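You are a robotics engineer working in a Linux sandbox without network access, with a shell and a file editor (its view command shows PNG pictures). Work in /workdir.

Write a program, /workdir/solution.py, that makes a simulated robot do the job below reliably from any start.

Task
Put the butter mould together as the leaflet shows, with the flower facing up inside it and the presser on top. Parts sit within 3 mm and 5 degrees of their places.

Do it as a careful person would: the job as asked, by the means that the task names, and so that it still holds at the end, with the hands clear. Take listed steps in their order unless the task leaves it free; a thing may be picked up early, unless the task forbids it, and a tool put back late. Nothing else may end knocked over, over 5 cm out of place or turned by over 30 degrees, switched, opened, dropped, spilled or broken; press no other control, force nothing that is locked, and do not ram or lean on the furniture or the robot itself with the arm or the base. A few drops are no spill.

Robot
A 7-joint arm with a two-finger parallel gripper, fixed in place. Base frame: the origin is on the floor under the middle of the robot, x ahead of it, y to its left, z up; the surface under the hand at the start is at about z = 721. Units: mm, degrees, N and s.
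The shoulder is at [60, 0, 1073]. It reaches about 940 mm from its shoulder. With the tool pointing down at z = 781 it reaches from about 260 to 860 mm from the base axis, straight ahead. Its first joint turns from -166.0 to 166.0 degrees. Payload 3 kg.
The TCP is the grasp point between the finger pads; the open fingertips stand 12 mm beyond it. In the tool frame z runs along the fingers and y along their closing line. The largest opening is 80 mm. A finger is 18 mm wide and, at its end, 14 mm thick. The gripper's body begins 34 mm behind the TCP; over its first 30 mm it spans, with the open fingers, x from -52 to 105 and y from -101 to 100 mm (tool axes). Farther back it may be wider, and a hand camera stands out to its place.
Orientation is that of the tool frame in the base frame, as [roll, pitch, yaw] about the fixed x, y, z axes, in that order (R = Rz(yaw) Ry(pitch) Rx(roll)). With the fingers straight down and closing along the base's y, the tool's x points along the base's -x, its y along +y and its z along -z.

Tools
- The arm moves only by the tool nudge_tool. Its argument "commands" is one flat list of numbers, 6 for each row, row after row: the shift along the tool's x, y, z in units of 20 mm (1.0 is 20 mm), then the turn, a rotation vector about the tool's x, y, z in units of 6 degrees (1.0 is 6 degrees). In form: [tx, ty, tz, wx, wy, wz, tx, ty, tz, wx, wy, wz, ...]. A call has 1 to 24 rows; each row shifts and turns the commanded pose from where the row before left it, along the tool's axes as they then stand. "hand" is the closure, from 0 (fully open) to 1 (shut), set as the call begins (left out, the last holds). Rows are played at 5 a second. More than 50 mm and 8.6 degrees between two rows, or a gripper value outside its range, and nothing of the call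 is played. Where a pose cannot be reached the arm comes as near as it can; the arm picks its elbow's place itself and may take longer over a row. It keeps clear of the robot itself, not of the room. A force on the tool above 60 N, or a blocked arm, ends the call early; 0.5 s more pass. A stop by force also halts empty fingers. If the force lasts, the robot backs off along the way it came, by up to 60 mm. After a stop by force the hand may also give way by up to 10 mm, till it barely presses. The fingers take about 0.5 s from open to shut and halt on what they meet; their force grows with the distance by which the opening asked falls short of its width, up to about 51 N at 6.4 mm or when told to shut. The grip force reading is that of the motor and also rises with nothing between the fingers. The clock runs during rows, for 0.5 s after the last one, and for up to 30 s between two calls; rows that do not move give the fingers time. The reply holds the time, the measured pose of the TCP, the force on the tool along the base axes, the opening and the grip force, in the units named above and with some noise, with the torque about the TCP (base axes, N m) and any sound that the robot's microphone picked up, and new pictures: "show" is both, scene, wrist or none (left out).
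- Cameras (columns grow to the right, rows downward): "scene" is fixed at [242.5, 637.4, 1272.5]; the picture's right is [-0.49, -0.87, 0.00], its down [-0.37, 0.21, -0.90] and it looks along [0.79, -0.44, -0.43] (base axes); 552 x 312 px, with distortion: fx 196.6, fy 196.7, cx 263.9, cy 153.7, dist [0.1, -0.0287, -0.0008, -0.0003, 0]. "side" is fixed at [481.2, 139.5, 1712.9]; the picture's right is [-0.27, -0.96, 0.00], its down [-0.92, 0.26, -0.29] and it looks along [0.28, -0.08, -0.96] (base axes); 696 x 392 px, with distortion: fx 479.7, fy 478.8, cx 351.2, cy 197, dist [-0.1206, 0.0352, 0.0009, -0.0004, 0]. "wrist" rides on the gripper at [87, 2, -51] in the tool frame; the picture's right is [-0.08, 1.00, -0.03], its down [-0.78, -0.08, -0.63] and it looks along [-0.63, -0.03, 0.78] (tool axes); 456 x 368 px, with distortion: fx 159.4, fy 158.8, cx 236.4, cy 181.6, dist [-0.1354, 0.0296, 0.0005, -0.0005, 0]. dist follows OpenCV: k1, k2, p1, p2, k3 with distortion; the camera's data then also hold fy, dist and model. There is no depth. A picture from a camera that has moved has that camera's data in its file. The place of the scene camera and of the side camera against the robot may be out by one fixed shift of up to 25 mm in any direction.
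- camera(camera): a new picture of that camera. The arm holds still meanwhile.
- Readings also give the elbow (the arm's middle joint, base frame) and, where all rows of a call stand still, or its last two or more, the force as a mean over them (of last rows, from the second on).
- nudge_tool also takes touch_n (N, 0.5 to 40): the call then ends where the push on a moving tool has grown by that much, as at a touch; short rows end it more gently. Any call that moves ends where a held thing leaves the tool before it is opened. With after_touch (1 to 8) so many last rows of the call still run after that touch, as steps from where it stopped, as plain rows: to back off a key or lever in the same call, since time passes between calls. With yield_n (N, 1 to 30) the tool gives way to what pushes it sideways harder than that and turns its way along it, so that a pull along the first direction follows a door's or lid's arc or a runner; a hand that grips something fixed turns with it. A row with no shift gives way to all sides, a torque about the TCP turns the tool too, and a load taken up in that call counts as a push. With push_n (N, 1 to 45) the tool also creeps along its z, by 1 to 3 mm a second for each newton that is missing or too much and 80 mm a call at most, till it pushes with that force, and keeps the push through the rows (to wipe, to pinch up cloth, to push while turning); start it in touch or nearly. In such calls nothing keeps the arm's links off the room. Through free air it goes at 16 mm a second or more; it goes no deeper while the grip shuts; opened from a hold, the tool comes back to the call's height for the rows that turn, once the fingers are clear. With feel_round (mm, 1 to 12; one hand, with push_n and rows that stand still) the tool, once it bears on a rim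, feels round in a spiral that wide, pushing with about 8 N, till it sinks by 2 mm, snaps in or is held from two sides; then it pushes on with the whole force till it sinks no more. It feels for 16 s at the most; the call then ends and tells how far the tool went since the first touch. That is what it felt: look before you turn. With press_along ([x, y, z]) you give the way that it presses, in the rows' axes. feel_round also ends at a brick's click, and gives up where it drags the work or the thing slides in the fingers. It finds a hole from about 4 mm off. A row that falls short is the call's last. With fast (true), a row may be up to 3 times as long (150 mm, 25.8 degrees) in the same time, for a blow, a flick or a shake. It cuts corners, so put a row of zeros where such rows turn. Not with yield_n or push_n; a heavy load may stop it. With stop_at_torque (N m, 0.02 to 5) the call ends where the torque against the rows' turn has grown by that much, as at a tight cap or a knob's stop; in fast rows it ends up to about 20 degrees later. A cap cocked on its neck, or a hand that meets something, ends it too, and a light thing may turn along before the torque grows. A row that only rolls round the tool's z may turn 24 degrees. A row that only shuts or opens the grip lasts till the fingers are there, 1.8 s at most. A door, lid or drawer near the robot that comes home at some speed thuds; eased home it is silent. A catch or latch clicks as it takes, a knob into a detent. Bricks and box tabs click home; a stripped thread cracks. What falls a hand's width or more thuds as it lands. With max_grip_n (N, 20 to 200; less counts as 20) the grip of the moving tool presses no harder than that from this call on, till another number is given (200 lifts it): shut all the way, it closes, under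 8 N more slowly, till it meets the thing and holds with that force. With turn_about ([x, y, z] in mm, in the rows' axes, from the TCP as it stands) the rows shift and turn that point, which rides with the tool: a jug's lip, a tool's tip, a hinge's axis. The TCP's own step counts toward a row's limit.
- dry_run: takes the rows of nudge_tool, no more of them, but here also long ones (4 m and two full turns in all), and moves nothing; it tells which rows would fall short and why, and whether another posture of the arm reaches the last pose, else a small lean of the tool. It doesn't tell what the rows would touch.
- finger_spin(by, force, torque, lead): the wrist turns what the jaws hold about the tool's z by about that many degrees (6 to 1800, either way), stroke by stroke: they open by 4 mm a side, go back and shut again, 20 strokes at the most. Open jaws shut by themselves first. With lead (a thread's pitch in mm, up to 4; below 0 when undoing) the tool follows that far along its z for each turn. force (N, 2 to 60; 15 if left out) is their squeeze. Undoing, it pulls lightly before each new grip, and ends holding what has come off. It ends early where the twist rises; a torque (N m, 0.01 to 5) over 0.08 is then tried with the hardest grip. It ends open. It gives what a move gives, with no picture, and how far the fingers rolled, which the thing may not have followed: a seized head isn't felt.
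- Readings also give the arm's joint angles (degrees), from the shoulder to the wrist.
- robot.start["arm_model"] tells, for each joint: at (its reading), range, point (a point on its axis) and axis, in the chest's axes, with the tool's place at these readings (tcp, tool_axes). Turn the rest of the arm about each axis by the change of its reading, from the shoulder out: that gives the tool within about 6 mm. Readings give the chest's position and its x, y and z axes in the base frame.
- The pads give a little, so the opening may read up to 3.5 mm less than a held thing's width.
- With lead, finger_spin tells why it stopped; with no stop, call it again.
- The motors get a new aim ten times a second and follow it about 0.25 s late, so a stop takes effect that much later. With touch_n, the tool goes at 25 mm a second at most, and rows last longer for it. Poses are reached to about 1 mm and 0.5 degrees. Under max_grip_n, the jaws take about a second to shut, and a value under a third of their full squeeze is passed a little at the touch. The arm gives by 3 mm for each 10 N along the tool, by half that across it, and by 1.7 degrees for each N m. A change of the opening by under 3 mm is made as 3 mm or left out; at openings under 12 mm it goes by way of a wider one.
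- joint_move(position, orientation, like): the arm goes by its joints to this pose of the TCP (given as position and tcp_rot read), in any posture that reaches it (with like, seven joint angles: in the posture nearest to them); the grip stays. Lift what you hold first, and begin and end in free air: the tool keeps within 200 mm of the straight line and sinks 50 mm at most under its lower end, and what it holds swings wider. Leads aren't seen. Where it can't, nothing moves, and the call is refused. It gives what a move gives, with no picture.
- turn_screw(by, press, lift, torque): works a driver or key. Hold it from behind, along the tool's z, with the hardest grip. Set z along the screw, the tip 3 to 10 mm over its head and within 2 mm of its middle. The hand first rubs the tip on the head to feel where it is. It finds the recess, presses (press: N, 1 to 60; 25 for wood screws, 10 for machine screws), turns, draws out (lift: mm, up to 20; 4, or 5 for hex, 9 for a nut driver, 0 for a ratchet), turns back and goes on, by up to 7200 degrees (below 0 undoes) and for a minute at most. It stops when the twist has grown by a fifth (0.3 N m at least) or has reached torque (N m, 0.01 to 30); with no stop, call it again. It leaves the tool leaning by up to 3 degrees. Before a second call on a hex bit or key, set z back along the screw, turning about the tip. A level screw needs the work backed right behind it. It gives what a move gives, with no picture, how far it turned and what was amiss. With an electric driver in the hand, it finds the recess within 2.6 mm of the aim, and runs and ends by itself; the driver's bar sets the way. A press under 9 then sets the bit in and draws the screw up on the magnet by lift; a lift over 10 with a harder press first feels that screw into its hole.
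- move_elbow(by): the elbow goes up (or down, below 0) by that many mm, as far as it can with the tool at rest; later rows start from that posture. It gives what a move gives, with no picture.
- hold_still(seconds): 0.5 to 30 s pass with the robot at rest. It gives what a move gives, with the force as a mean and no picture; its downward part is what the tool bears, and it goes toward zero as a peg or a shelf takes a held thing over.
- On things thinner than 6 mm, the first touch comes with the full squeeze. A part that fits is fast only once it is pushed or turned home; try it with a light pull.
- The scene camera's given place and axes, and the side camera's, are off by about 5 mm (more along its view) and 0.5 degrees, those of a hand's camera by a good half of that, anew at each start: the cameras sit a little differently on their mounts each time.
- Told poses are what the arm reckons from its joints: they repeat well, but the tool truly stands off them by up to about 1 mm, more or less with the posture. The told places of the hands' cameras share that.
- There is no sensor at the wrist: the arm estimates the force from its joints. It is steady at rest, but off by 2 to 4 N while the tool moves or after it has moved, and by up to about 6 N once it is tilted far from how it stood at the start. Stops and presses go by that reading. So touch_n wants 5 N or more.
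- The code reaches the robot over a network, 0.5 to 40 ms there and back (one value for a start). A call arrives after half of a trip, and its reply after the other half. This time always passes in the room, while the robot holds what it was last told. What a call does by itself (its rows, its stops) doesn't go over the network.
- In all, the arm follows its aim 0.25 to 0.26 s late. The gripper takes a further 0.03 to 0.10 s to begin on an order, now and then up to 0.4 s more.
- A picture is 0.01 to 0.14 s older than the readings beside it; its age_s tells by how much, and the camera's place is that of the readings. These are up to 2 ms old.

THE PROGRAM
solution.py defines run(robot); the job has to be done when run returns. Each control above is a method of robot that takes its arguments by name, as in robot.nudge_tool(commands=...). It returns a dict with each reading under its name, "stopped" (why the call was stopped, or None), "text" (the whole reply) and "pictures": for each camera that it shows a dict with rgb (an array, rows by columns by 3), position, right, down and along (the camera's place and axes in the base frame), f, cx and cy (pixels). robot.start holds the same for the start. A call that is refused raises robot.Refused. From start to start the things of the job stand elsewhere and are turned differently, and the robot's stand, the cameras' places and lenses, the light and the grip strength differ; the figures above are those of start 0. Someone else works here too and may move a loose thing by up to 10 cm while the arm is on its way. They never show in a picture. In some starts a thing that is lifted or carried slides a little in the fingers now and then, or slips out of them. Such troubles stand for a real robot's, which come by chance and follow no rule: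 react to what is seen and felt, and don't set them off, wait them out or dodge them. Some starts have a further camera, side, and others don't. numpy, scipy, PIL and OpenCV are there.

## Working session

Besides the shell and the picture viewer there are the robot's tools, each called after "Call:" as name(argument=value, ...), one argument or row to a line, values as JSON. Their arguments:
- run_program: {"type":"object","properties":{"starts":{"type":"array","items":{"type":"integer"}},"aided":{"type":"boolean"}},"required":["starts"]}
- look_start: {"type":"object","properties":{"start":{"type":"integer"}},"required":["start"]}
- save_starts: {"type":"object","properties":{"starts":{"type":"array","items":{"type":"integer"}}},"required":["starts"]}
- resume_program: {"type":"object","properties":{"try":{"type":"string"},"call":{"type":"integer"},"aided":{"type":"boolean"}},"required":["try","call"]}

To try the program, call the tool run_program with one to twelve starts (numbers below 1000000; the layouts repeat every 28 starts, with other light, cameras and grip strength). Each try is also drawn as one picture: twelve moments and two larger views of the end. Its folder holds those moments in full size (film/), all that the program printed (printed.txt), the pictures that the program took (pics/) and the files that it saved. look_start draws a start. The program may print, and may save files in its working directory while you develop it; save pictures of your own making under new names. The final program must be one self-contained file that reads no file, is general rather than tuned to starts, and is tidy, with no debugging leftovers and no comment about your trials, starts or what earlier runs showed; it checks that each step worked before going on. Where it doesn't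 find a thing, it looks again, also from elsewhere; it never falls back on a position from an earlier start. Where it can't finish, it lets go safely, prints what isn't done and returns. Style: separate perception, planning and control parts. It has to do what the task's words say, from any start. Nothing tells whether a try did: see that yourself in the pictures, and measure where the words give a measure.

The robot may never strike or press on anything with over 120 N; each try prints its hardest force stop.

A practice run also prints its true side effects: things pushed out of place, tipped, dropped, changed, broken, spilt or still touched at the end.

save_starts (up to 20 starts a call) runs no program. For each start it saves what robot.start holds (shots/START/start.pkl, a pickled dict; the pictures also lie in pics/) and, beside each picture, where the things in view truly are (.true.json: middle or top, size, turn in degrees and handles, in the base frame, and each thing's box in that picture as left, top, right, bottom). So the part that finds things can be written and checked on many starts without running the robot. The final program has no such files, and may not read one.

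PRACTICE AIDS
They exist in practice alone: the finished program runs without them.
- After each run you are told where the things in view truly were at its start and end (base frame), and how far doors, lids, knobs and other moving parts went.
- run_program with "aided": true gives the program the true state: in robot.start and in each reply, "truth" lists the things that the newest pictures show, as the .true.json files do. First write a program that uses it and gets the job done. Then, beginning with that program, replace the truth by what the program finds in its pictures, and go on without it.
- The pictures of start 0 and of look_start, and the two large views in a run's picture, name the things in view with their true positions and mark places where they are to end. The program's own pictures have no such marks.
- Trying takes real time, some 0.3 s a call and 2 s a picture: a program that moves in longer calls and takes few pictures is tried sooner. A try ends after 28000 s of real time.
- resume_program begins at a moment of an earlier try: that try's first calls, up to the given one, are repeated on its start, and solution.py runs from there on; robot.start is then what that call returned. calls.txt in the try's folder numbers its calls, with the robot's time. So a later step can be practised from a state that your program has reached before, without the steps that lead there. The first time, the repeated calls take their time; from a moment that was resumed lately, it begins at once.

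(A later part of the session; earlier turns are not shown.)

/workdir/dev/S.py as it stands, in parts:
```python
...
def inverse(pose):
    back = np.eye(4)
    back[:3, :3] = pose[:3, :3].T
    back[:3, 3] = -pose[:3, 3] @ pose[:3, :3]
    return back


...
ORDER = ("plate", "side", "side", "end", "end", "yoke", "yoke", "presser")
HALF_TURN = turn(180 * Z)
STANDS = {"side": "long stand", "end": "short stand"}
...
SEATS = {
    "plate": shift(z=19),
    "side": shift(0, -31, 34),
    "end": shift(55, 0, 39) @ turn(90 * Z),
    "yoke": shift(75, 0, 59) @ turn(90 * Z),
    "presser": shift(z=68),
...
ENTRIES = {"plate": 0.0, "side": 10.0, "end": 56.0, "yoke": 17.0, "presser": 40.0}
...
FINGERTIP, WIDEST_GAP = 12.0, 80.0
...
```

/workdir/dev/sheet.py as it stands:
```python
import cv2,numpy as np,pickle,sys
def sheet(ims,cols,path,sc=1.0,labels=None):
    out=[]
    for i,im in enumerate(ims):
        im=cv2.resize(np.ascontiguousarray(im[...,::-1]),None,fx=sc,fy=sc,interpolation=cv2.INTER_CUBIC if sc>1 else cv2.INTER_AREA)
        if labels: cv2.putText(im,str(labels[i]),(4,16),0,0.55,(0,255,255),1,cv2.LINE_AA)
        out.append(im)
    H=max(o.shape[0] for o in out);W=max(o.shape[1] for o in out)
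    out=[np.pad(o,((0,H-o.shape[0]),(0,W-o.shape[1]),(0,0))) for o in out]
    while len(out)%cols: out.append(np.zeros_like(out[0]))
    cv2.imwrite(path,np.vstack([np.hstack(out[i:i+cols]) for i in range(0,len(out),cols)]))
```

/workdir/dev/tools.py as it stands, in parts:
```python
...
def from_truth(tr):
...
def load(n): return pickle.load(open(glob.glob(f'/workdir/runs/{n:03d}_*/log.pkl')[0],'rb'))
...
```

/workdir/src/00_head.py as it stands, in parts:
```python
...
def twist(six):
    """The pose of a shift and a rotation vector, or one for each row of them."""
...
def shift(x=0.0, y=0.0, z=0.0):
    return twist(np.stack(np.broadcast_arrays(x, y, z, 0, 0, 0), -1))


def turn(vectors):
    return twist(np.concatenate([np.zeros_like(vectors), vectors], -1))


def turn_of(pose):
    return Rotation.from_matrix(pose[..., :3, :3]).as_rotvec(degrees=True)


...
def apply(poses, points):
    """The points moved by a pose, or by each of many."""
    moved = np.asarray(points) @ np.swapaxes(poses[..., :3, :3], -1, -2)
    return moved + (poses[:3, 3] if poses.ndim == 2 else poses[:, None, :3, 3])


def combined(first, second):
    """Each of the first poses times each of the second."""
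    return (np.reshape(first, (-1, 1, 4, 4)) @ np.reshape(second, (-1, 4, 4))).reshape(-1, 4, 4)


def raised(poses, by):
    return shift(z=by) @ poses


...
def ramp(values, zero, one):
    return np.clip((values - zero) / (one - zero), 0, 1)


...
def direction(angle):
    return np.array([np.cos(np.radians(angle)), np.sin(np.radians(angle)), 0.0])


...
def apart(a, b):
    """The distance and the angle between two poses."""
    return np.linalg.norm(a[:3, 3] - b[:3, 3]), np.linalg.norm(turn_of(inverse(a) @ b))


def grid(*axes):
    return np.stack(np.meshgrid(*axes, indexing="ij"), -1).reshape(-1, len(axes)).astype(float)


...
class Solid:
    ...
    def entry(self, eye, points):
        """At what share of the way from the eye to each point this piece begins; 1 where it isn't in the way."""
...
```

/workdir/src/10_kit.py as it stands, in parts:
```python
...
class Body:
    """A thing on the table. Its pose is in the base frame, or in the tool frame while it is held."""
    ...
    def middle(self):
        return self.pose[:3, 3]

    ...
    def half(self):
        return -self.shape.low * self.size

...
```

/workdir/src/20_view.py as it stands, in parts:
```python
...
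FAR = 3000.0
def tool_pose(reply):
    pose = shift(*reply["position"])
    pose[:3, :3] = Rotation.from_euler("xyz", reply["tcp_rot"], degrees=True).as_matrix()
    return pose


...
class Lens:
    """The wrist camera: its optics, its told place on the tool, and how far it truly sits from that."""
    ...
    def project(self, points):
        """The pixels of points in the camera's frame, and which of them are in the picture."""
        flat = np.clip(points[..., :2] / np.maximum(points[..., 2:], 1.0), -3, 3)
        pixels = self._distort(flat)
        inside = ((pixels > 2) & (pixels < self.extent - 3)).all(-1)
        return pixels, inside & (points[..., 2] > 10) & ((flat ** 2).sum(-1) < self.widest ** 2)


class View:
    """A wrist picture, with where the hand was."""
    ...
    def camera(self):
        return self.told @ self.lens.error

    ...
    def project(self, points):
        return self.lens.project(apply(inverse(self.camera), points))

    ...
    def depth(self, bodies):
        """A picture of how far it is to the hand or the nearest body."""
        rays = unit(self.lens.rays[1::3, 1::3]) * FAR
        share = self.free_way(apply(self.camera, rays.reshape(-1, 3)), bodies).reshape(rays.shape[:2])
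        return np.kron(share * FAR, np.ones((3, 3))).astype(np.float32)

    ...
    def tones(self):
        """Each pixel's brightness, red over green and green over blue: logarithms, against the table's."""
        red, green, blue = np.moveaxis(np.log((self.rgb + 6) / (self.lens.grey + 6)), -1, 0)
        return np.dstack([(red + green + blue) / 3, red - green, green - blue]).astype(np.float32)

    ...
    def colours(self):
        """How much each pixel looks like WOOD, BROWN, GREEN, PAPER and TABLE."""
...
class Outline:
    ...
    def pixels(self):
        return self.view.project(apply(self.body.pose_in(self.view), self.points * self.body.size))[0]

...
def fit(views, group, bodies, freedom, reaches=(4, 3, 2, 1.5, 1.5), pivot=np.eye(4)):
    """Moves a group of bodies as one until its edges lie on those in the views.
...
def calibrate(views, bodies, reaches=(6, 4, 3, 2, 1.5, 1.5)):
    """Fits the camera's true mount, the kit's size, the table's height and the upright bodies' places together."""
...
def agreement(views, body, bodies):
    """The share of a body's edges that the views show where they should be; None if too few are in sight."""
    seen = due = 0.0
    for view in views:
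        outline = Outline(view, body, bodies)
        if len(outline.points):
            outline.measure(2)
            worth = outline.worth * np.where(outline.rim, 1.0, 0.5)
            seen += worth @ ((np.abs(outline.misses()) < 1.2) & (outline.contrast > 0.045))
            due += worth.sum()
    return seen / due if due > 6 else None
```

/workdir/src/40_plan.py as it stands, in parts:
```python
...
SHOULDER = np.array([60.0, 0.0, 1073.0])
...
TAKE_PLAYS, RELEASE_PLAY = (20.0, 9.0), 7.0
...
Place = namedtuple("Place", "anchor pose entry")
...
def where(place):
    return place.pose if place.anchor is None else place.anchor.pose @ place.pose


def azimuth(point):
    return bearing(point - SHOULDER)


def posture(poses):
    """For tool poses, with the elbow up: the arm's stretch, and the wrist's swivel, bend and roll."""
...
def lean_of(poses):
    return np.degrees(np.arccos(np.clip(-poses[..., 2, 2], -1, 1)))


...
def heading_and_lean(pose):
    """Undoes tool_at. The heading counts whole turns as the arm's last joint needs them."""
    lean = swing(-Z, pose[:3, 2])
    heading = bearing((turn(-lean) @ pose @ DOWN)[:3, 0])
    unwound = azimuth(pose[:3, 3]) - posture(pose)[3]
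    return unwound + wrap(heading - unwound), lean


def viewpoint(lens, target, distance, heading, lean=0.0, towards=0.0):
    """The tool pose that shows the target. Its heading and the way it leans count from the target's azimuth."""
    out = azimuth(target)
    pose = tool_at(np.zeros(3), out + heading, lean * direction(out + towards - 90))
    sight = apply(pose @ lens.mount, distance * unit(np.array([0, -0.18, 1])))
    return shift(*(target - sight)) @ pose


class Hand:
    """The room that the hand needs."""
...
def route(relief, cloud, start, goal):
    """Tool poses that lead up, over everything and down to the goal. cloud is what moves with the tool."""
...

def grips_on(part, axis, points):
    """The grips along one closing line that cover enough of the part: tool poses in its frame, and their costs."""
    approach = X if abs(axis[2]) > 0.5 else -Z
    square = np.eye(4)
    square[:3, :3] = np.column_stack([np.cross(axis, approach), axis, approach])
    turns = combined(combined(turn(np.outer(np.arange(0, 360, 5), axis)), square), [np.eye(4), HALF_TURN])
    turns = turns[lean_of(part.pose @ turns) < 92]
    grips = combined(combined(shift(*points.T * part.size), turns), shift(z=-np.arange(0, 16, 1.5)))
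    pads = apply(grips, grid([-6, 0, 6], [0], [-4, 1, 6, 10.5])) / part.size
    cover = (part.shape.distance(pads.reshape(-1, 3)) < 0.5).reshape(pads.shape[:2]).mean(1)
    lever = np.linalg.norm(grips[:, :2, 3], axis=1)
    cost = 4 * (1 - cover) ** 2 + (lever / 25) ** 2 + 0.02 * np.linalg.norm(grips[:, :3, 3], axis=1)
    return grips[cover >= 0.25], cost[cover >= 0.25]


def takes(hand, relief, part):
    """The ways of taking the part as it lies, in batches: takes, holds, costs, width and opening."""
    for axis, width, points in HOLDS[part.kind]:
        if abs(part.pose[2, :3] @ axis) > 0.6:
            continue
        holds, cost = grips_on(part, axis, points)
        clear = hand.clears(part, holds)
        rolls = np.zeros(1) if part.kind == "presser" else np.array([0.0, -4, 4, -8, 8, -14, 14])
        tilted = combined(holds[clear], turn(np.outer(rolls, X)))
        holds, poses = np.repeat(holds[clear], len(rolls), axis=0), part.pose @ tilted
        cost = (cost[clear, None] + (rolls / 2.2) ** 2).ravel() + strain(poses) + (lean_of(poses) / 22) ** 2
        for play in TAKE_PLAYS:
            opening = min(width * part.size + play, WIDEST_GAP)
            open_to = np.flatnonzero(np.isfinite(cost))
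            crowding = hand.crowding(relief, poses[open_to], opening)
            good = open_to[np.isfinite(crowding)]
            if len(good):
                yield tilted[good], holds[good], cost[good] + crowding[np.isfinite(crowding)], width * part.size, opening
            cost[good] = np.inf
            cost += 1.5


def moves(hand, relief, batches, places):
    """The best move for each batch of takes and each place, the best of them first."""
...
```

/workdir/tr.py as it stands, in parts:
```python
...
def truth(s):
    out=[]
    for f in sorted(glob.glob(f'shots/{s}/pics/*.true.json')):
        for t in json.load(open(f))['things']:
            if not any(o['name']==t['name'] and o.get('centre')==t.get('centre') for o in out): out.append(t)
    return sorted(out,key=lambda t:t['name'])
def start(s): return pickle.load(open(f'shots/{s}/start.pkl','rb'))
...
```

```bash
cd /workdir && cat > src/30_find.py <<'E'

class Relief:
    """How high things stand at each place, in cells of a millimetre."""

    CORNER, CELLS = np.array([0, -900]), np.array([1300, 2000])

    def __init__(self, table, bodies):
        heights = np.full(self.CELLS, table, np.float32)
        self.table, self.widened = table, {0: heights}
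        for body in bodies:
            eye = body.middle + 1e6 * Z
            for solid in body.shape.solids:
                corners = self.cells(apply(body.pose, solid.corners * body.size))
                cells = grid(*[np.arange(c.min(), c.max() + 1) for c in corners]).astype(int)
                floor = np.column_stack([cells + self.CORNER + 0.5, np.full(len(cells), table)])
                local = apply(inverse(body.pose), np.vstack([eye, floor])) / body.size
                tops = eye[2] + solid.entry(local[0], local[1:]) * (table - eye[2])
                heights[tuple(cells.T)] = np.maximum(heights[tuple(cells.T)], tops)

    def cells(self, points):
        return tuple(np.clip((points[..., i] - self.CORNER[i]).astype(int), 0, self.CELLS[i] - 1) for i in (0, 1))

    def height(self, points, margin=0):
        """The highest thing within the margin of each point."""
        if margin not in self.widened:
            self.widened[margin] = cv2.dilate(self.widened[0], np.ones((2 * margin + 1,) * 2))
        return self.widened[margin][self.cells(points)]

    def clearance(self, poses, cloud, margin=0):
        """For each pose, how far the cloud could sink."""
        parts = np.split(poses, np.arange(1000, len(poses), 1000))
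        return np.concatenate([(p[..., 2] - self.height(p, margin)).min(1) for p in (apply(part, cloud) for part in parts)])


class Finder:
    """Rates and improves guesses of a body's pose, by the colours on both sides of its rim."""

    def __init__(self, views, body, bodies):
        self.views, self.body = views, body
        self.depths = [view.depth([other for other in bodies if other is not body]) for view in views]
        self.random = np.random.default_rng(0)
        self.probes = np.unique(np.linspace(0, len(body.shape.points) - 1, 400 if body.held else 150).astype(int))

    def rate(self, poses, blur=0.0):
        """For each pose, the share of the rim that the views bear out to within blur."""
        shares = []
        for some in np.split(poses, np.arange(1000, len(poses), 1000)):
            borne, due = sum(self._rim(view, depth, some, blur) for view, depth in zip(self.views, self.depths))
            shares.append(borne / (due + 4))
        return np.concatenate(shares)

    def _rim(self, view, depth, poses, blur):
        shape, lens = self.body.shape, view.lens
        points, a, b = shape.points[self.probes] * self.body.size, shape.normals_a[self.probes], shape.normals_b[self.probes]
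        poses = inverse(view.camera) @ (view.tool @ poses if self.body.held else poses)
        eyes = -np.einsum("nji,nj->ni", poses[:, :3, :3], poses[:, :3, 3])
        n, k = np.nonzero((eyes @ a.T - dot(points, a)) * (eyes @ b.T - dot(points, b)) < 0)
        rays = points[k] - eyes[n]
        far = np.sqrt(dot(rays, rays))
        out = np.cross(shape.tangents[self.probes][k], rays)
        length = np.sqrt(dot(out, out)) + 1e-9
        out *= (np.sign(dot(out, (a + b)[k])) * np.maximum(blur, 1.5 * far / lens.focal[0]) / length)[:, None]
        rays, out = (np.einsum("nij,nj->ni", poses[n, :3, :3], v) for v in (rays, out))
        (inner, inner_shown), (outer, outer_shown) = lens.project(rays - out), lens.project(rays + out)
        shown = inner_shown & outer_shown
        inner, outer = (tuple((pixels[shown] + 0.5).astype(int).T[::-1]) for pixels in (inner, outer))
        colour = shape.colours[self.probes][k[shown]]
        step = (view.tones[inner] - view.tones[outer]) * (1, 2, 2)
        evidence = view.colours[(colour, *inner)] * ramp(np.sqrt(dot(step, step)), 0.08, 0.45)
        evidence *= 1 - 0.35 * view.colours[(colour, *outer)] * (depth[outer] == FAR)
        weight = (length / far)[shown] * (depth[inner] > far[shown] - 4)
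        return np.array([np.bincount(n[shown], w, len(poses)) for w in (weight * evidence, weight)])

    def improve(self, poses, spread, blurs, pivot=np.eye(4), count=300):
        """The best pose that is found from these by random steps, which shrink with the blur."""
        for blur in blurs:
            best = poses[np.argsort(-self.rate(poses, blur))[:count // 25]]
            leaps = twist(self.random.normal(size=(count, 6)) * spread * blur / blurs[0])
            poses = np.vstack([best, np.resize(best, leaps.shape) @ pivot @ leaps @ inverse(pivot)])
        return poses[self.rate(poses, blurs[-1]).argmax()]


def carry(group, pose):
    """Moves a group of bodies as one, so that the first has this pose."""
    change = pose @ inverse(group[0].pose)
    for body in group:
        body.pose = change @ body.pose


def track(views, group, bodies, freedom, pivot=np.eye(4)):
    """Finds a group of bodies again near where it was. Returns how well the views bear out its first body."""
    first = group[0]
    finder, results = Finder(views, first, bodies), []
    for guess, bonus in ((first.pose, 0.04), (finder.improve(first.pose[None], 1.5 * np.array(freedom), (4, 3, 2, 1.2), pivot), 0)):
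        if not results or max(apart(guess, results[0][2])) > 1.5:
            carry(group, guess)
            fit(views, group, bodies, freedom, pivot=pivot)
            quality = (finder.rate(first.pose[None])[0] + agreement(views, first, bodies)) / 2
            results.append((quality + bonus, quality, first.pose))
    _, quality, pose = max(results, key=lambda result: result[0])
    carry(group, pose)
    return quality

E
cat > src/35_scene.py <<'E'

class Scene:
    """What is known of the things on the table."""

    def __init__(self, lens):
        self.lens, self.bodies, self.mould = lens, [], []

    def all(self, kind):
        return [body for body in self.bodies if body.kind == kind]

    def loose(self, kind):
        return [body for body in self.all(kind) if body not in self.mould]

    @property
    def board(self):
        return self.mould[0]

    def relief(self, *left_out):
        return Relief(self.table, [body for body in self.bodies if body not in left_out and not body.held])

    def seats(self, kind):
        """The places of this kind of part in the board's frame, each in every way that the part fits it."""
        seat = SEATS[kind].copy()
        seat[:3, 3] *= self.board.size
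        twins = [seat, HALF_TURN @ seat][:ORDER.count(kind)]
        return combined(twins, [np.eye(4)] if kind == "side" else [np.eye(4), HALF_TURN])

    def misfit(self, part):
        """How a part lies off its nearest seat: three shifts and three turns, in its own frame."""
        offs = inverse(self.board.pose @ self.seats(part.kind)) @ part.pose
        offs = np.hstack([offs[:, :3, 3], turn_of(offs)])
        return offs[np.linalg.norm(offs, axis=1).argmin()]

E
cat >> src/40_plan.py <<'E'

def free_seats(scene, part):
    taken = [body.middle for body in scene.mould if body.kind == part.kind and body is not part]
    places = [Place(scene.board, seat, ENTRIES[part.kind] * part.size) for seat in scene.seats(part.kind)]
    return [place for place in places if all(np.linalg.norm(where(place)[:3, 3] - middle) > 20 for middle in taken)]

E
cat > src/50_arm.py <<'E'

# ======================================================================================
# Control
# ======================================================================================

class Setback(Exception):
    """A step didn't go as planned, and has to begin with a new look."""


def split(start, poses, step, degrees):
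    """The way from start through the poses, in rows of at most this length and turn."""
    way = [start]
    for pose in poses:
        a, (distance, angle) = way[-1], apart(way[-1], pose)
        count = int(np.ceil(max(distance / step, angle / degrees) - 1e-6))
        for share in np.linspace(0, 1, count + 1)[1:]:
            way.append(shift(*share * (pose - a)[:3, 3]) @ a @ turn(share * turn_of(inverse(a) @ pose)))
    return np.array(way)


def commands(way):
    rows = inverse(way[:-1]) @ way[1:]
    return np.hstack([rows[:, :3, 3] / 20, turn_of(rows) / 6]).ravel().tolist()


class Arm:
    """Moves the tool, and keeps track of the pose that it was told to take."""

    ROWS, STILL_ROWS = 24, 2

    def __init__(self, robot):
        self.robot, self.reply = robot, robot.start
        self.aim, self.doubt = self.pose, np.array([0.05, 0.01])

    @property
    def pose(self):
        return tool_pose(self.reply)

    @property
    def gap(self):
        return self.reply["finger_gap"]

    def reaches(self, poses):
        way = split(self.aim, poses, 1000, 60)[:self.ROWS + 1]
        try:
            return len(way) < 2 or not self.robot.dry_run(commands=commands(way)).get("would fall short")
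        except self.robot.Refused:
            return False

    def follow(self, poses, step=40.0, gap=None, touch=None, show=False):
        """Goes through the poses. Returns False if it was stopped or fell short."""
        way = split(self.aim, poses, step, 8.0)
        still = self.STILL_ROWS if show or len(way) < 2 else 0
        way = np.vstack([way] + [way[-1:]] * still)
        options = {} if gap is None else {"hand": float(np.clip(1 - gap / WIDEST_GAP, 0, 1))}
        if touch:
            options["touch_n"] = touch
        for first in range(0, len(way) - 1, self.ROWS):
            rows = way[first:first + self.ROWS + 1]
            if show and first + len(rows) == len(way):
                options["show"] = "wrist"
            self.reply = self.robot.nudge_tool(commands=commands(rows), **options)
            if not self._arrived(rows):
                return False
        return True

    def _arrived(self, rows):
        distance, angle = apart(self.pose, rows[-1])
        if self.reply["stopped"] or distance > 6 or angle > 3:
            way = split(rows[0], rows[1:], 0.5, 0.5)
            nearest = way[np.abs(way - self.pose).dot([50, 50, 50, 1]).sum(1).argmin()]
            on_way = "on the row's line" in (self.reply["stopped"] or "")
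            self.aim, self.doubt = (nearest, self.doubt + (0.1, 0)) if on_way else (self.pose, np.ones(2))
            return False
        # Rows count from the last told pose, which isn't reported: the readings slowly correct the guess at it.
        self.doubt = self.doubt + np.square(np.multiply(apart(rows[0], rows[-1]), (0.002, 0.0005))) + (0.002, 0.0002)
        gain = self.doubt / (self.doubt + (0.15, 0.08))
        self.doubt = self.doubt * (1 - gain)
        self.aim = (shift(*gain[0] * (self.pose - rows[-1])[:3, 3]) @ rows[-1]
                    @ turn(gain[1] * turn_of(inverse(rows[-1]) @ self.pose)))
        return True

E
cat > src/60_job.py <<'E'

ON_TABLE = (3, 3, 0.3, 0.1, 0.1, 2)
IN_SLOT = (2, 2, 0.3, 1.5, 0.1, 1.5)
IN_MOULD = (1, 1, 1, 1, 1, 1)
IN_HAND = (2, 0.4, 2, 0.3, 2, 0.4)
SEEN = 0.45


class Job:
    """The steps of the work, each with its check."""

    def __init__(self, robot):
        self.arm = Arm(robot)
        self.arm.follow([], show=True)
        self.scene = Scene(Lens(self.arm.reply))
        self.hand = Hand(self.scene.lens)
        self.part = self.move = None

    def view(self):
        if "wrist" not in (self.arm.reply.get("pictures") or {}):
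            self.arm.follow([], show=True)
        return View(self.arm.reply, self.scene.lens)

    def go(self, poses, **options):
        arrived = self.arm.follow(poses, **options)
        self.check_grip()
        if not arrived:
            raise Setback(f"the arm didn't get there ({self.arm.reply['stopped'] or 'out of reach'})")

    def check_grip(self):
        if self.part and abs(self.arm.gap - self.move.width) > 4.5:
            part = self.let_go()
            raise Setback(f"the {part.kind} is not between the fingers")

    def let_go(self):
        part, self.part = self.part, None
        part.pose, part.held = self.arm.pose @ part.pose, False
        return part

    def travel(self, goal, gap=None, show=True):
        cloud = self.hand.cloud(gap or self.arm.gap)
        if self.part:
            cloud = np.vstack([cloud, self.part.cloud()])
        self.go(route(self.scene.relief(), cloud, self.arm.aim, goal), gap=gap, show=show)

    def look(self, target, distance, heading, lean=0.0, towards=0.0):
        self.travel(viewpoint(self.scene.lens, target, distance, heading, lean, towards), WIDEST_GAP)
        return self.view()

    def choose_move(self, part):
        relief = self.scene.relief(part)
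        batches = list(takes(self.hand, relief, part))
        for move in moves(self.hand, relief, batches, free_seats(self.scene, part))[:6]:
            take = part.pose @ move.take
            cloud = self.hand.cloud(move.opening)
            if self.arm.reaches(route(relief, cloud, self.arm.aim, take) + route(relief, cloud, take, where(move.place) @ move.hold)):
                return move
        raise Setback(f"no way to take the {part.kind}")

    def pick(self, part, move):
        planned = part.pose
        self.travel(raised(part.pose @ move.take, 65), move.opening)
        views = [self.view()]
        freedom = IN_SLOT if part.kind in STANDS else ON_TABLE
        if track(views, [part], self.scene.bodies, freedom) < SEEN or max(apart(planned, part.pose)) > 8:
            raise Setback(f"the {part.kind} has moved")
        self.go([raised(part.pose @ move.take, 35)])
        take = part.pose @ move.take
        if not self.arm.follow([take], step=5, touch=7):
            if apart(self.arm.pose, take)[0] > 3:
                raise Setback(f"something is in the way to the {part.kind}")
            self.go([raised(self.arm.aim, 1)])
        self.arm.follow([], gap=0)
        self.part, self.move = part, move
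        part.pose, part.held = inverse(move.hold) @ move.take @ inverse(self.arm.pose) @ part.pose, True
        off = part.pose @ move.hold
        part.pose = twist(np.r_[off[:3, 3], turn_of(off)] * (1, 0, 1, 0, 1, part.kind == "presser")) @ inverse(move.hold)
        self.check_grip()
        self.go([raised(self.arm.aim, 16)], step=6)

    def aim_at(self, place):
        """Measures the held part and its place in one picture. Returns the tool pose that joins them."""
        part, views = self.part, [self.view()]
        freedom = np.add(IN_HAND, (0, 0, 0, 0, 0, 2 * (part.kind == "presser")))
        track(views, [part], self.scene.bodies, freedom, inverse(part.pose))
        if track(views, self.scene.mould, self.scene.bodies, ON_TABLE) < SEEN:
            raise Setback("the board has moved")
        return where(place) @ inverse(part.pose)

    def put(self, place):
        part = self.part
        self.travel(raised(where(place) @ inverse(part.pose), place.entry + 30))
        goal = self.aim_at(place)
        for nudge in ((0, 0), (0, 0), (0, 0.7), (0, -0.7), (0.9, 0), (-0.9, 0)):
            self.go([raised(goal, place.entry + 4)], step=10, show=True)
            self.aim_at(place)
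            goal = where(place) @ shift(*nudge) @ inverse(part.pose)
            foot = apply(part.pose, -part.half[2] * Z)
            slack = (goal[:3, :3] - self.arm.pose[:3, :3]) @ foot
            self.go([raised(goal, place.entry + 2)], step=3)
            self.arm.follow([raised(goal, -3)], step=2.5, touch=7)
            self.check_grip()
            if (self.arm.pose - goal)[2, 3] < 2:
                break
        self.arm.follow([], gap=self.move.width + RELEASE_PLAY)
        self.let_go()
        self.go([raised(self.arm.aim, 30), raised(self.arm.aim, 70)], step=20, show=True)
        views = [self.view()]
        track(views, self.scene.mould, self.scene.bodies, ON_TABLE)
        track(views, [part], self.scene.bodies, IN_MOULD)
        self.scene.mould.append(part)

    def assemble(self):
        self.survey()
        for kind in ORDER:
            for _ in range(4):
                try:
                    part = self.part or min(self.scene.loose(kind), key=lambda body: np.linalg.norm(body.middle))
                    if not self.part:
                        self.pick(part, self.choose_move(part))
                    self.put(self.move.place)
                    break
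                except Setback as setback:
                    print(setback)
                    self.resurvey()
            else:
                return


def run(robot):
    Job(robot).assemble()
E
sed -i 's/return seen \/ due if due > 6 else None/return seen \/ (due + 2)/; s/where they should be; None if too few are in sight\./where they should be./' src/20_view.py
cat > dev/wrap_log.py <<'E'


# ---- development wrapper
import pickle, time, traceback, copy
np.set_printoptions(precision=2, suppress=True, linewidth=200)
_LOG=[];_EV=[];_TXT=[];_TRUTH={}
def say(*a): _TXT.append(f'[{len(_LOG)-1} {_LOG[-1].get("time")}] '+' '.join(f'{x:.2f}' if isinstance(x,(float,np.floating)) else str(x) for x in a))
_print=print
def print(*a): say('PRINT',*a);_print(*a)
def six(T): return np.r_[T[:3,3],turn_of(T)]
class _Robot:
    def __init__(s,r): s.r=r;s.start=r.start;s.Refused=r.Refused;_LOG.append(dict(r.start))
    def __getattr__(s,n):
        def f(**k):
            r=getattr(s.r,n)(**k);d=dict(r);d['call']=(n,k);_LOG.append(d)
            if r.get('stopped'): say('  stop',r['stopped'][:70],r['position'],r['ft_force'],r['finger_gap'])
            for q in r:
                if 'short' in q and r[q] or 'out of reach' in q: say('  ',q,str(r[q])[:300])
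            return r
        return f
def _snap(bs): return [(b.kind,b.pose.copy(),b.size,b.held) for b in bs]
_V=View.__init__
def _vi(s,reply,lens): _V(s,reply,lens);s.no=len(_LOG)-1
View.__init__=_vi
_track=track
def track(views,group,bodies,freedom,pivot=np.eye(4)):
    a=group[0].pose;pre=_snap(bodies);q=_track(views,group,bodies,freedom,pivot)
    _EV.append(dict(what='track',views=[v.no for v in views],group=[bodies.index(b) for b in group if b in bodies],pre=pre,post=_snap(bodies),error=views[0].lens.error,grey=views[0].lens.grey,freedom=freedom,pivot=pivot,q=q))
    say('  track',group[0].kind,'held' if group[0].held else '',q,six(inverse(a@pivot)@group[0].pose@pivot));return q
def _hook(cls,name,after):
    f=getattr(cls,name)
    def g(s,*a,**k):
        t=time.process_time();r=f(s,*a,**k);after(s,r,time.process_time()-t,*a);return r
    setattr(cls,name,g)
_hook(Job,'choose_move',lambda s,m,t,p,*a:m and say('MOVE',p.kind,'at',p.middle.round(),'grip',m.take[:3,3],'lean',lean_of(p.pose@m.take),lean_of(where(m.place)@m.hold),'roll',apart(m.take,m.hold)[1],'open',m.opening,'post',np.round(posture(p.pose@m.take)),np.round(posture(where(m.place)@m.hold)),'to',m.place.anchor and m.place.anchor.kind,'cpu',t))
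_hook(Job,'aim_at',lambda s,g,t,pl,*a:say('  aim: part off',six(inverse(where(pl))@s.arm.pose@s.part.pose),'wobble',six(inverse(s.arm.aim)@s.arm.pose),'gap',s.arm.gap))
_hook(Job,'let_go',lambda s,p,t:say('  let go',p.kind,s.scene.misfit(p),np.round(s.arm.reply['joint angles'])))
_hook(Job,'put',lambda s,p,t,*a:say('PUT',s.scene.mould[-1].kind,s.scene.mould[-1].kind in SEATS and s.scene.misfit(s.scene.mould[-1])))
_run=run
def run(robot):
    try: _run(_Robot(robot))
    except Exception: print(traceback.format_exc()[-900:])
    finally:
        _print('calls',len(_LOG),'pics',sum(len(r.get('pictures') or {}) for r in _LOG),'cpu',round(time.process_time()))
        pickle.dump(_LOG,open('log.pkl','wb'));pickle.dump(_EV,open('ev.pkl','wb'));open('say.txt','w').write('\n'.join(_TXT)+'\n')
E
cat > dev/wrap_truth.py <<'E'

NAMES={'mould board':('board',0),'mould side':('side',0),'mould end':('end',90),'mould yoke':('yoke',90),'flower plate':('plate',0),'butter presser':('presser',0),'long drying stand':('long stand',0),'short drying stand':('short stand',90)}
def _bodies(tr,s=None):
    out=[];b=[t for t in tr if t['name']=='mould board'][0];s=s or b['size'][0]/230
    for t in tr:
        if 'leaflet' in t['name'] and 'butter' in t['name']:
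            o=Body('leaflet',shift(*t['centre'])@turn(t['yaw']*Z)@turn(-36*X),t['size'][0]/400)
        elif t['name'] in NAMES:
            k,a=NAMES[t['name']];o=Body(k,shift(*t['centre'])@turn((t['yaw']+a)*Z),s)
            o.pose[2,3]=b['foot_top_z'][0]+o.half[2]+(6*s if k in STANDS else 0)
        else: continue
        if not any(p.kind==o.kind and (np.linalg.norm(p.middle-o.middle)<20) for p in out) and sum(p.kind==o.kind for p in out)<max(1,ORDER.count(o.kind)): out.append(o)
    return sorted(out,key=lambda b:b.kind!='board')
def _survey(self):
    sc=self.scene;V=[]
    for az in (-12,20,52):
        V.append(self.look(SHOULDER*(1,1,0)+660*direction(az)+721*Z,470,0))
    sc.lens.grey=np.median(np.concatenate([v.rgb[:200].reshape(-1,3) for v in V]),axis=0)
    tr=lambda:[t for r in _LOG[::-1] for t in r.get('truth',[])]
    sc.bodies=_bodies(tr());b=sc.bodies[0];sc.table=b.middle[2]-b.half[2]
    az=azimuth(b.middle);r=np.linalg.norm((b.middle-SHOULDER)[:2])
    for d in (20,0,-20):
        V.append(self.look(SHOULDER*(1,1,0)+min(r+70,720)*direction(az+d)+sc.table*Z,390,175,25))
    for h,l,t in ((170,0,0),(90,25,-90),(-80,25,90),(-10,0,0)):
        V.append(self.look(b.middle,max(230,sc.lens.focal[0]),h,l,t))
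    sc.bodies=_bodies(tr());b=sc.bodies[0];sc.mould=[b];z0=b.middle[2]-b.half[2];s0=b.size
    calibrate(V,[o for o in sc.bodies if o.kind!='leaflet'])
    sc.table=b.middle[2]-b.half[2]
    say('CAL',six(sc.lens.error),'size',b.size*230,s0*230,'table',sc.table,z0,'grey',sc.lens.grey,'f',sc.lens.focal)
    _EV.append(dict(what='survey',views=[v.no for v in V],post=_snap(sc.bodies),error=sc.lens.error,grey=sc.lens.grey))
def _resurvey(self):
    sc=self.scene;self.arm.follow([raised(self.arm.aim,60)])
    if not self.part:
        for h in (0,170): self.look(sc.board.middle,390,h,h/7)
    self.arm.robot.camera(camera='scene');self.arm.follow([])
    tr=[t for r in _LOG[::-1][:4] for t in r.get('truth',[])]
    for t in _LOG[-1]['truth']: say('   ',t['name'],t['centre'],t['yaw'],t['tilt'])
    new=_bodies(tr,sc.board.size)
    if apart(new[0].pose,sc.board.pose)[0]>4: carry(sc.mould,raised(new[0].pose,sc.board.middle[2]-new[0].middle[2]))
    for b in sc.bodies:
        if b in sc.mould or b.held: continue
        c=[n for n in new if n.kind==b.kind and not any(o is not b and o.kind==b.kind and np.linalg.norm((o.middle-n.middle)[:2])<8 for o in sc.bodies)]
        if c:
            n=min(c,key=lambda n:np.linalg.norm(n.middle-b.middle));b.pose=raised(n.pose,sc.table-(new[0].middle[2]-new[0].half[2]))
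    if any(t['tilt']>20 and t['name'] in NAMES for t in _LOG[-1]['truth']) and not self.part: raise RuntimeError('tilted')
Job.survey=_survey;Job.resurvey=_resurvey;Scene.table=721.0
E
cat > build.sh <<'E'
#!/bin/bash
cd /workdir; cat src/*.py > solution.py; for w in "$@"; do cat dev/wrap_$w.py >> solution.py; done; python3 -c "import ast;ast.parse(open('solution.py').read())"; wc -l solution.py
E
chmod +x build.sh; ./build.sh log truth
cat > /tmp/a.py <<'E'
import sys;sys.path.insert(0,'/workdir/dev')
from tools import *
import time,tr
for n in (3,4,5):
    A=load(n)
    for r in A[::9]:
        if 'joint angles' in r: print(np.round(posture(tool_pose(r))),np.round(r['joint angles']),heading_and_lean(tool_pose(r))[0].round())
exec(open('/workdir/dev/wrap_truth.py').read().split('def _survey')[0])
for s in (0,6,2,12,8):
    d=tr.start(s);sc=Scene(Lens(d));sc.bodies=from_truth(tr.truth(s));b=sc.all('board')[0];sc.mould=[b];sc.table=b.middle[2]-b.half[2]
    hand=Hand(sc.lens)
    for k in ORDER:
        t=time.time();p=sc.loose(k)[0];rel=sc.relief(p);B=list(takes(hand,rel,p));M=moves(hand,rel,B,free_seats(sc,p))
        if not M: print(s,k,'none',len(B));continue
        m=M[0];print(s,k,m.take[:3,3],lean_of(p.pose@m.take).round(),apart(m.take,m.hold)[1].round(),round(m.opening),np.round(posture(p.pose@m.take)),np.round(posture(where(m.place)@m.hold)),round(time.time()-t,1))
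        p.pose=where(m.place);sc.mould.append(p)
print(len(hand.fingers),len(hand.body))
E
python3 /tmp/a.py
```

```text
1229 solution.py
[332.   0.  47. -31.] [  1. -23. -34. 152. -17.  48. -19.] 0.0
[526.   5.  38.  35.] [ 25.  29. -20. 113.  11.  38.  25.] -26.0
[719.   5.  82. -32.] [ 26.  76.   1.  25.  -6.  84. -32.] 59.0
[719.   1.  93.  -5.] [-6. 74.  1. 23. -2. 96. -5.] -1.0
[618.  10.  35.  25.] [15. 46. -2. 89. -8. 35. 23.] -4.0
[382.   0.  54.  29.] [ 28. -17.   1. 143.   0.  54.  29.] 0.0
[517.  38.  19.  56.] [ 45.  33.  -4. 116. -34.  18.  53.] 20.0
[399.  29.  33. 102.] [101.  27. -61. 141.  16.  30.  70.] -42.0
[552.   0.  45.  49.] [ 56.  38. -47. 105.  35.  52.  27.] -35.0
[343.  66.  20. 112.] [ 13.  29.  16. 133. 120. -32. -55.] -42.0
[305.   0.   9. -63.] [  68.   20.  -42.  154.   52.   17. -101.] 78.0
[323.   0.  34. -17.] [  97.   21. -110.  153.   32.   39.  -41.] 0.0
[344.   8.  16.  55.] [  -5.   30.   22.  116.  164.  -33. -104.] -49.0
[482.  35.  13.  66.] [  31.   41.   -3.   86.  164.  -33. -126.] -13.0
[382.   0.  54.  29.] [ 28. -17.   1. 143.   0.  54.  29.] 0.0
[487.   0.  38.  -0.] [ 22.  20.  -2. 122.   2.  38.  -1.] 20.0
[561.   0.  44. -71.] [  2.  32.   8. 105.  -5.  44. -68.] 80.0
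[460.   0.  34.  63.] [ 41.  18.  -8. 128.   5.  34.  60.] -30.0
[462.   1.  32.  64.] [ 41.  21.  -8. 127.   4.  32.  60.] -30.0
[405.   0.  10.  19.] [ 31.  31.  -1. 139.   3.  10.  17.] 10.0
[602.  20.  18.  20.] [40. 46. -8. 94. -6. 17. 10.] 30.0
[637.   2.  11.  -2.] [-34.  -5.  54. 111. -36. -17.  38.] 30.0
0 plate [-35.06   0.     8.86] 10.0 0.0 65 [ 695.    5.   43. -158.] [555.  17.  35.  63.] 0.2
0 side [ 0.    0.   17.84] 0.0 0.0 31 [663.   0.  49.  58.] [ 521.    0.   30. -105.] 0.3
0 side [ 0.    0.   17.84] 15.0 0.0 31 [ 690.   18.   49. -106.] [594.  20.  45.  58.] 0.2
0 end [0.39 0.   4.48] 5.0 0.0 29 [ 687.    0.   47. -181.] [557.   1.  39.  -9.] 0.3
0 end [0.78 0.   8.97] 5.0 0.0 29 [689.   1.  48.  -6.] [548.   4.  27. -22.] 0.3
0 yoke [ 1.18  0.   21.9 ] 5.0 0.0 33 [476.   1.  28.  -5.] [584.   2.  46. -18.] 0.4
0 yoke [ 0.    0.   21.95] 0.0 0.0 33 [605.   0.  39. -78.] [532.   0.  34.  -8.] 0.5
0 presser [ 0.    2.05 28.18] 20.0 0.0 46 [ 684.    6.   32. -167.] [619.   5.  67. -10.] 0.2
6 plate none 0
6 side [ 0.    0.   18.59] 5.0 0.0 32 [ 671.    0.   46. -178.] [534.   1.  38.   9.] 0.3
6 side [ 0.    0.   18.59] 5.0 0.0 32 [675.   1.  47.   6.] [ 547.    2.   39. -166.] 0.3
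6 end [ 1.82  0.   10.34] 10.0 0.0 30 [ 678.    9.   43. -136.] [485.  19.  31. -58.] 0.4
6 end [0.  0.  1.5] 0.0 0.0 30 [ 673.    0.   50. -147.] [577.   0.  36. -78.] 0.4
6 yoke [15.    0.   23.75] 5.0 0.0 34 [523.   4.  34.  21.] [459.  10.  30. -65.] 0.4
6 yoke [-14.87   0.    22.25] 5.0 0.0 34 [ 447.    5.   26. -161.] [586.   8.  41. -86.] 0.5
6 presser [ 0.    0.   23.48] 5.0 0.0 47 [ 667.    3.   47. -148.] [524.   8.  37. -70.] 0.3
2 plate none 0
2 side [ 0.   0.  17.6] 0.0 0.0 31 [665.   0.  50.  14.] [511.   0.  29. -87.] 0.3
2 side [ 0.   0.  17.6] 0.0 0.0 31 [681.   0.  53.  18.] [567.   0.  36. -87.] 0.3
2 end [ 0.65  0.   21.36] 5.0 0.0 29 [678.   1.  47.  -5.] [ 560.    1.   41. -173.] 0.3
2 end [0.39 0.   4.48] 5.0 0.0 29 [687.   1.  48. -10.] [ 557.    0.   39. -182.] 0.3
2 yoke [-9.08  0.   22.82] 15.0 0.0 33 [698.  17.  50. -74.] [ 588.    3.   57. -173.] 0.3
2 yoke [ 0.    0.   21.83] 0.0 0.0 33 [549.   0.  31. -97.] [536.   0.  35.  -3.] 0.5
2 presser [ 0.    0.   22.23] 0.0 0.0 46 [680.   0.  54.  11.] [ 535.    0.   36. -177.] 0.3
12 plate [-40.68   0.    14.49] 17.0 8.0 54 [712.  17.  49. -95.] [575.  13.  48. -32.] 0.1
12 side [ 0.    0.   17.93] 0.0 0.0 31 [ 548.    0.   33. -152.] [525.   0.  31. -49.] 0.4
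12 side [ 0.    0.   17.93] 0.0 0.0 31 [ 576.    0.   36. -148.] [483.   0.  26. -45.] 0.3
12 end [0.52 0.   5.98] 5.0 0.0 29 [681.   4.  48. -39.] [ 485.    6.   30. -146.] 0.4
12 end [ 3.88  0.   14.49] 15.0 0.0 29 [690.  14.  43. -50.] [ 582.   14.   51. -145.] 0.3
12 yoke [30.3   0.   22.98] 20.0 14.0 33 [712.  15.  43.  81.] [ 524.   11.   48. -154.] 0.1
12 yoke [-1.18  0.   21.94] 5.0 0.0 33 [497.   5.  31.  28.] [564.   5.  42.  43.] 0.4
12 presser [ 0.    0.   22.64] 0.0 0.0 46 [667.   0.  51.  46.] [ 499.    0.   32. -137.] 0.3
8 plate [-3.59  0.    9.87] 20.0 0.0 67 [685.  13.  30. -30.] [ 483.   54.   20. -107.] 0.1
8 side [ 0.    0.   18.59] 0.0 0.0 32 [ 665.    0.   51. -165.] [507.   0.  29. -59.] 0.3
8 side [ 0.    0.   18.59] 5.0 0.0 32 [ 667.    2.   45. -159.] [467.   9.  29. -48.] 0.2
8 end [0.  0.  1.5] 0.0 0.0 30 [681.   0.  52. -34.] [514.   0.  29.  37.] 0.4
8 end [ 1.82  0.   10.34] 10.0 0.0 30 [687.   9.  46. -44.] [ 488.    7.   37. -159.] 0.3
8 yoke [-1.18  0.   22.25] 5.0 0.0 34 [651.   4.  42. -32.] [ 459.    4.   33. -158.] 0.3
8 yoke [-1.18  0.   22.25] 5.0 0.0 34 [625.   0.  48.  -3.] [535.   5.  40.  34.] 0.3
8 presser [-3.    5.2  33.87] 30.0 0.0 47 [ 702.    6.   26. -169.] [597.   1.  76.   2.] 0.1
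231 447
```

```bash
cd /workdir && python3 - <<'E'
p='src/40_plan.py';s=open(p).read()
a=s.index('def grips_on(');b=s.index('def takes(')
s=s[:a]+'''def grips_on(part, axis, width, points):
    """The grips along one closing line that cover enough of the part: tool poses in its frame, and their costs."""
    approach = X if abs(axis[2]) > 0.5 else -Z
    square = np.eye(4)
    square[:3, :3] = np.column_stack([np.cross(axis, approach), axis, approach])
    turns = combined(combined(turn(np.outer(np.arange(0, 360, 5), axis)), square), [np.eye(4), HALF_TURN])
    backs = np.arange(0, 16, 1.5)
    grips = combined(combined(shift(*points.T * part.size), turns[lean_of(part.pose @ turns) < 92]), shift(z=-backs))
    skin = (width / 2 - 2) * part.size
    pads = apply(grips, grid([-6, 0, 6], [-skin, skin], [-4, 1, 6, 10.5])) / part.size
    cover = (part.shape.distance(pads.reshape(-1, 3)) < 0.5).reshape(pads.shape[:2]).mean(1)
    lever, depth = np.linalg.norm(grips[:, :2, 3], axis=1), dot(grips[:, :3, 3], grips[:, :3, 2])
    cost = 4 * (1 - cover) ** 2 + (lever / 25) ** 2 + 0.02 * depth + 0.05 * np.resize(backs, len(grips))
    return grips[cover >= 0.25], cost[cover >= 0.25]


'''+s[b:]
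s=s.replace("grips_on(part, axis, points)\n        clear","grips_on(part, axis, width, points)\n        clear")
open(p,'w').write(s)
p='src/60_job.py';s=open(p).read()
s=s.replace("batches = list(takes(self.hand, relief, part))","batches = list(takes(self.hand, self.scene.relief(), part))")
open(p,'w').write(s)
E
./build.sh log truth
```

```text
1230 solution.py
```

Call:
run_program(
  starts=[0],
  aided=true,
)

```text
start 0: the program ran to its end; ended at 262 s after 145 calls; force stops 0; side effects: none; picture: runs/006_start0/film.png
truly, at the start (base frame, mm): mould board middle [689.0, 40.0, 731.0], turned -72.0 degrees; mould side middle [745.0, 292.0, 758.0], turned 145.0 degrees; mould end middle [833.0, -127.0, 753.0], turned 82.0 degrees; mould yoke middle [574.0, -147.0, 741.0], turned -100.0 degrees; mould side middle [777.0, 339.0, 758.0], turned -35.0 degrees; mould end middle [825.0, -183.0, 753.0], turned 82.0 degrees; mould yoke middle [731.0, -135.0, 741.0], turned 157.0 degrees; flower plate middle [813.0, 147.0, 728.0], turned 172.0 degrees; butter presser middle [888.0, 10.0, 759.0], turned 82.0 degrees
truly, at the end (base frame, mm): mould board middle [690.0, 38.0, 731.0], turned -72.0 degrees; mould side middle [662.0, 28.0, 763.0], turned -72.0 degrees; mould end middle [706.0, -12.0, 768.0], turned 108.0 degrees; mould yoke middle [668.0, 104.0, 788.0], turned -71.0 degrees; mould side middle [718.0, 47.0, 763.0], turned 108.0 degrees; mould end middle [674.0, 86.0, 768.0], turned -72.0 degrees; mould yoke middle [712.0, -30.0, 788.0], turned 109.0 degrees; flower plate middle [691.0, 37.0, 749.0], turned -72.0 degrees; butter presser middle [690.0, 36.0, 795.0], turned -72.0 degrees; short drying stand middle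 [830.0, -153.0, 729.0], turned -97.0 degrees; long drying stand middle [761.0, 315.0, 729.0], turned -35.0 degrees; butter mould leaflet middle [1042.0, 40.0, 850.0], turned -87.0 degrees
the arm didn't get there (out of reach)
calls 146 pics 58 cpu 16
```

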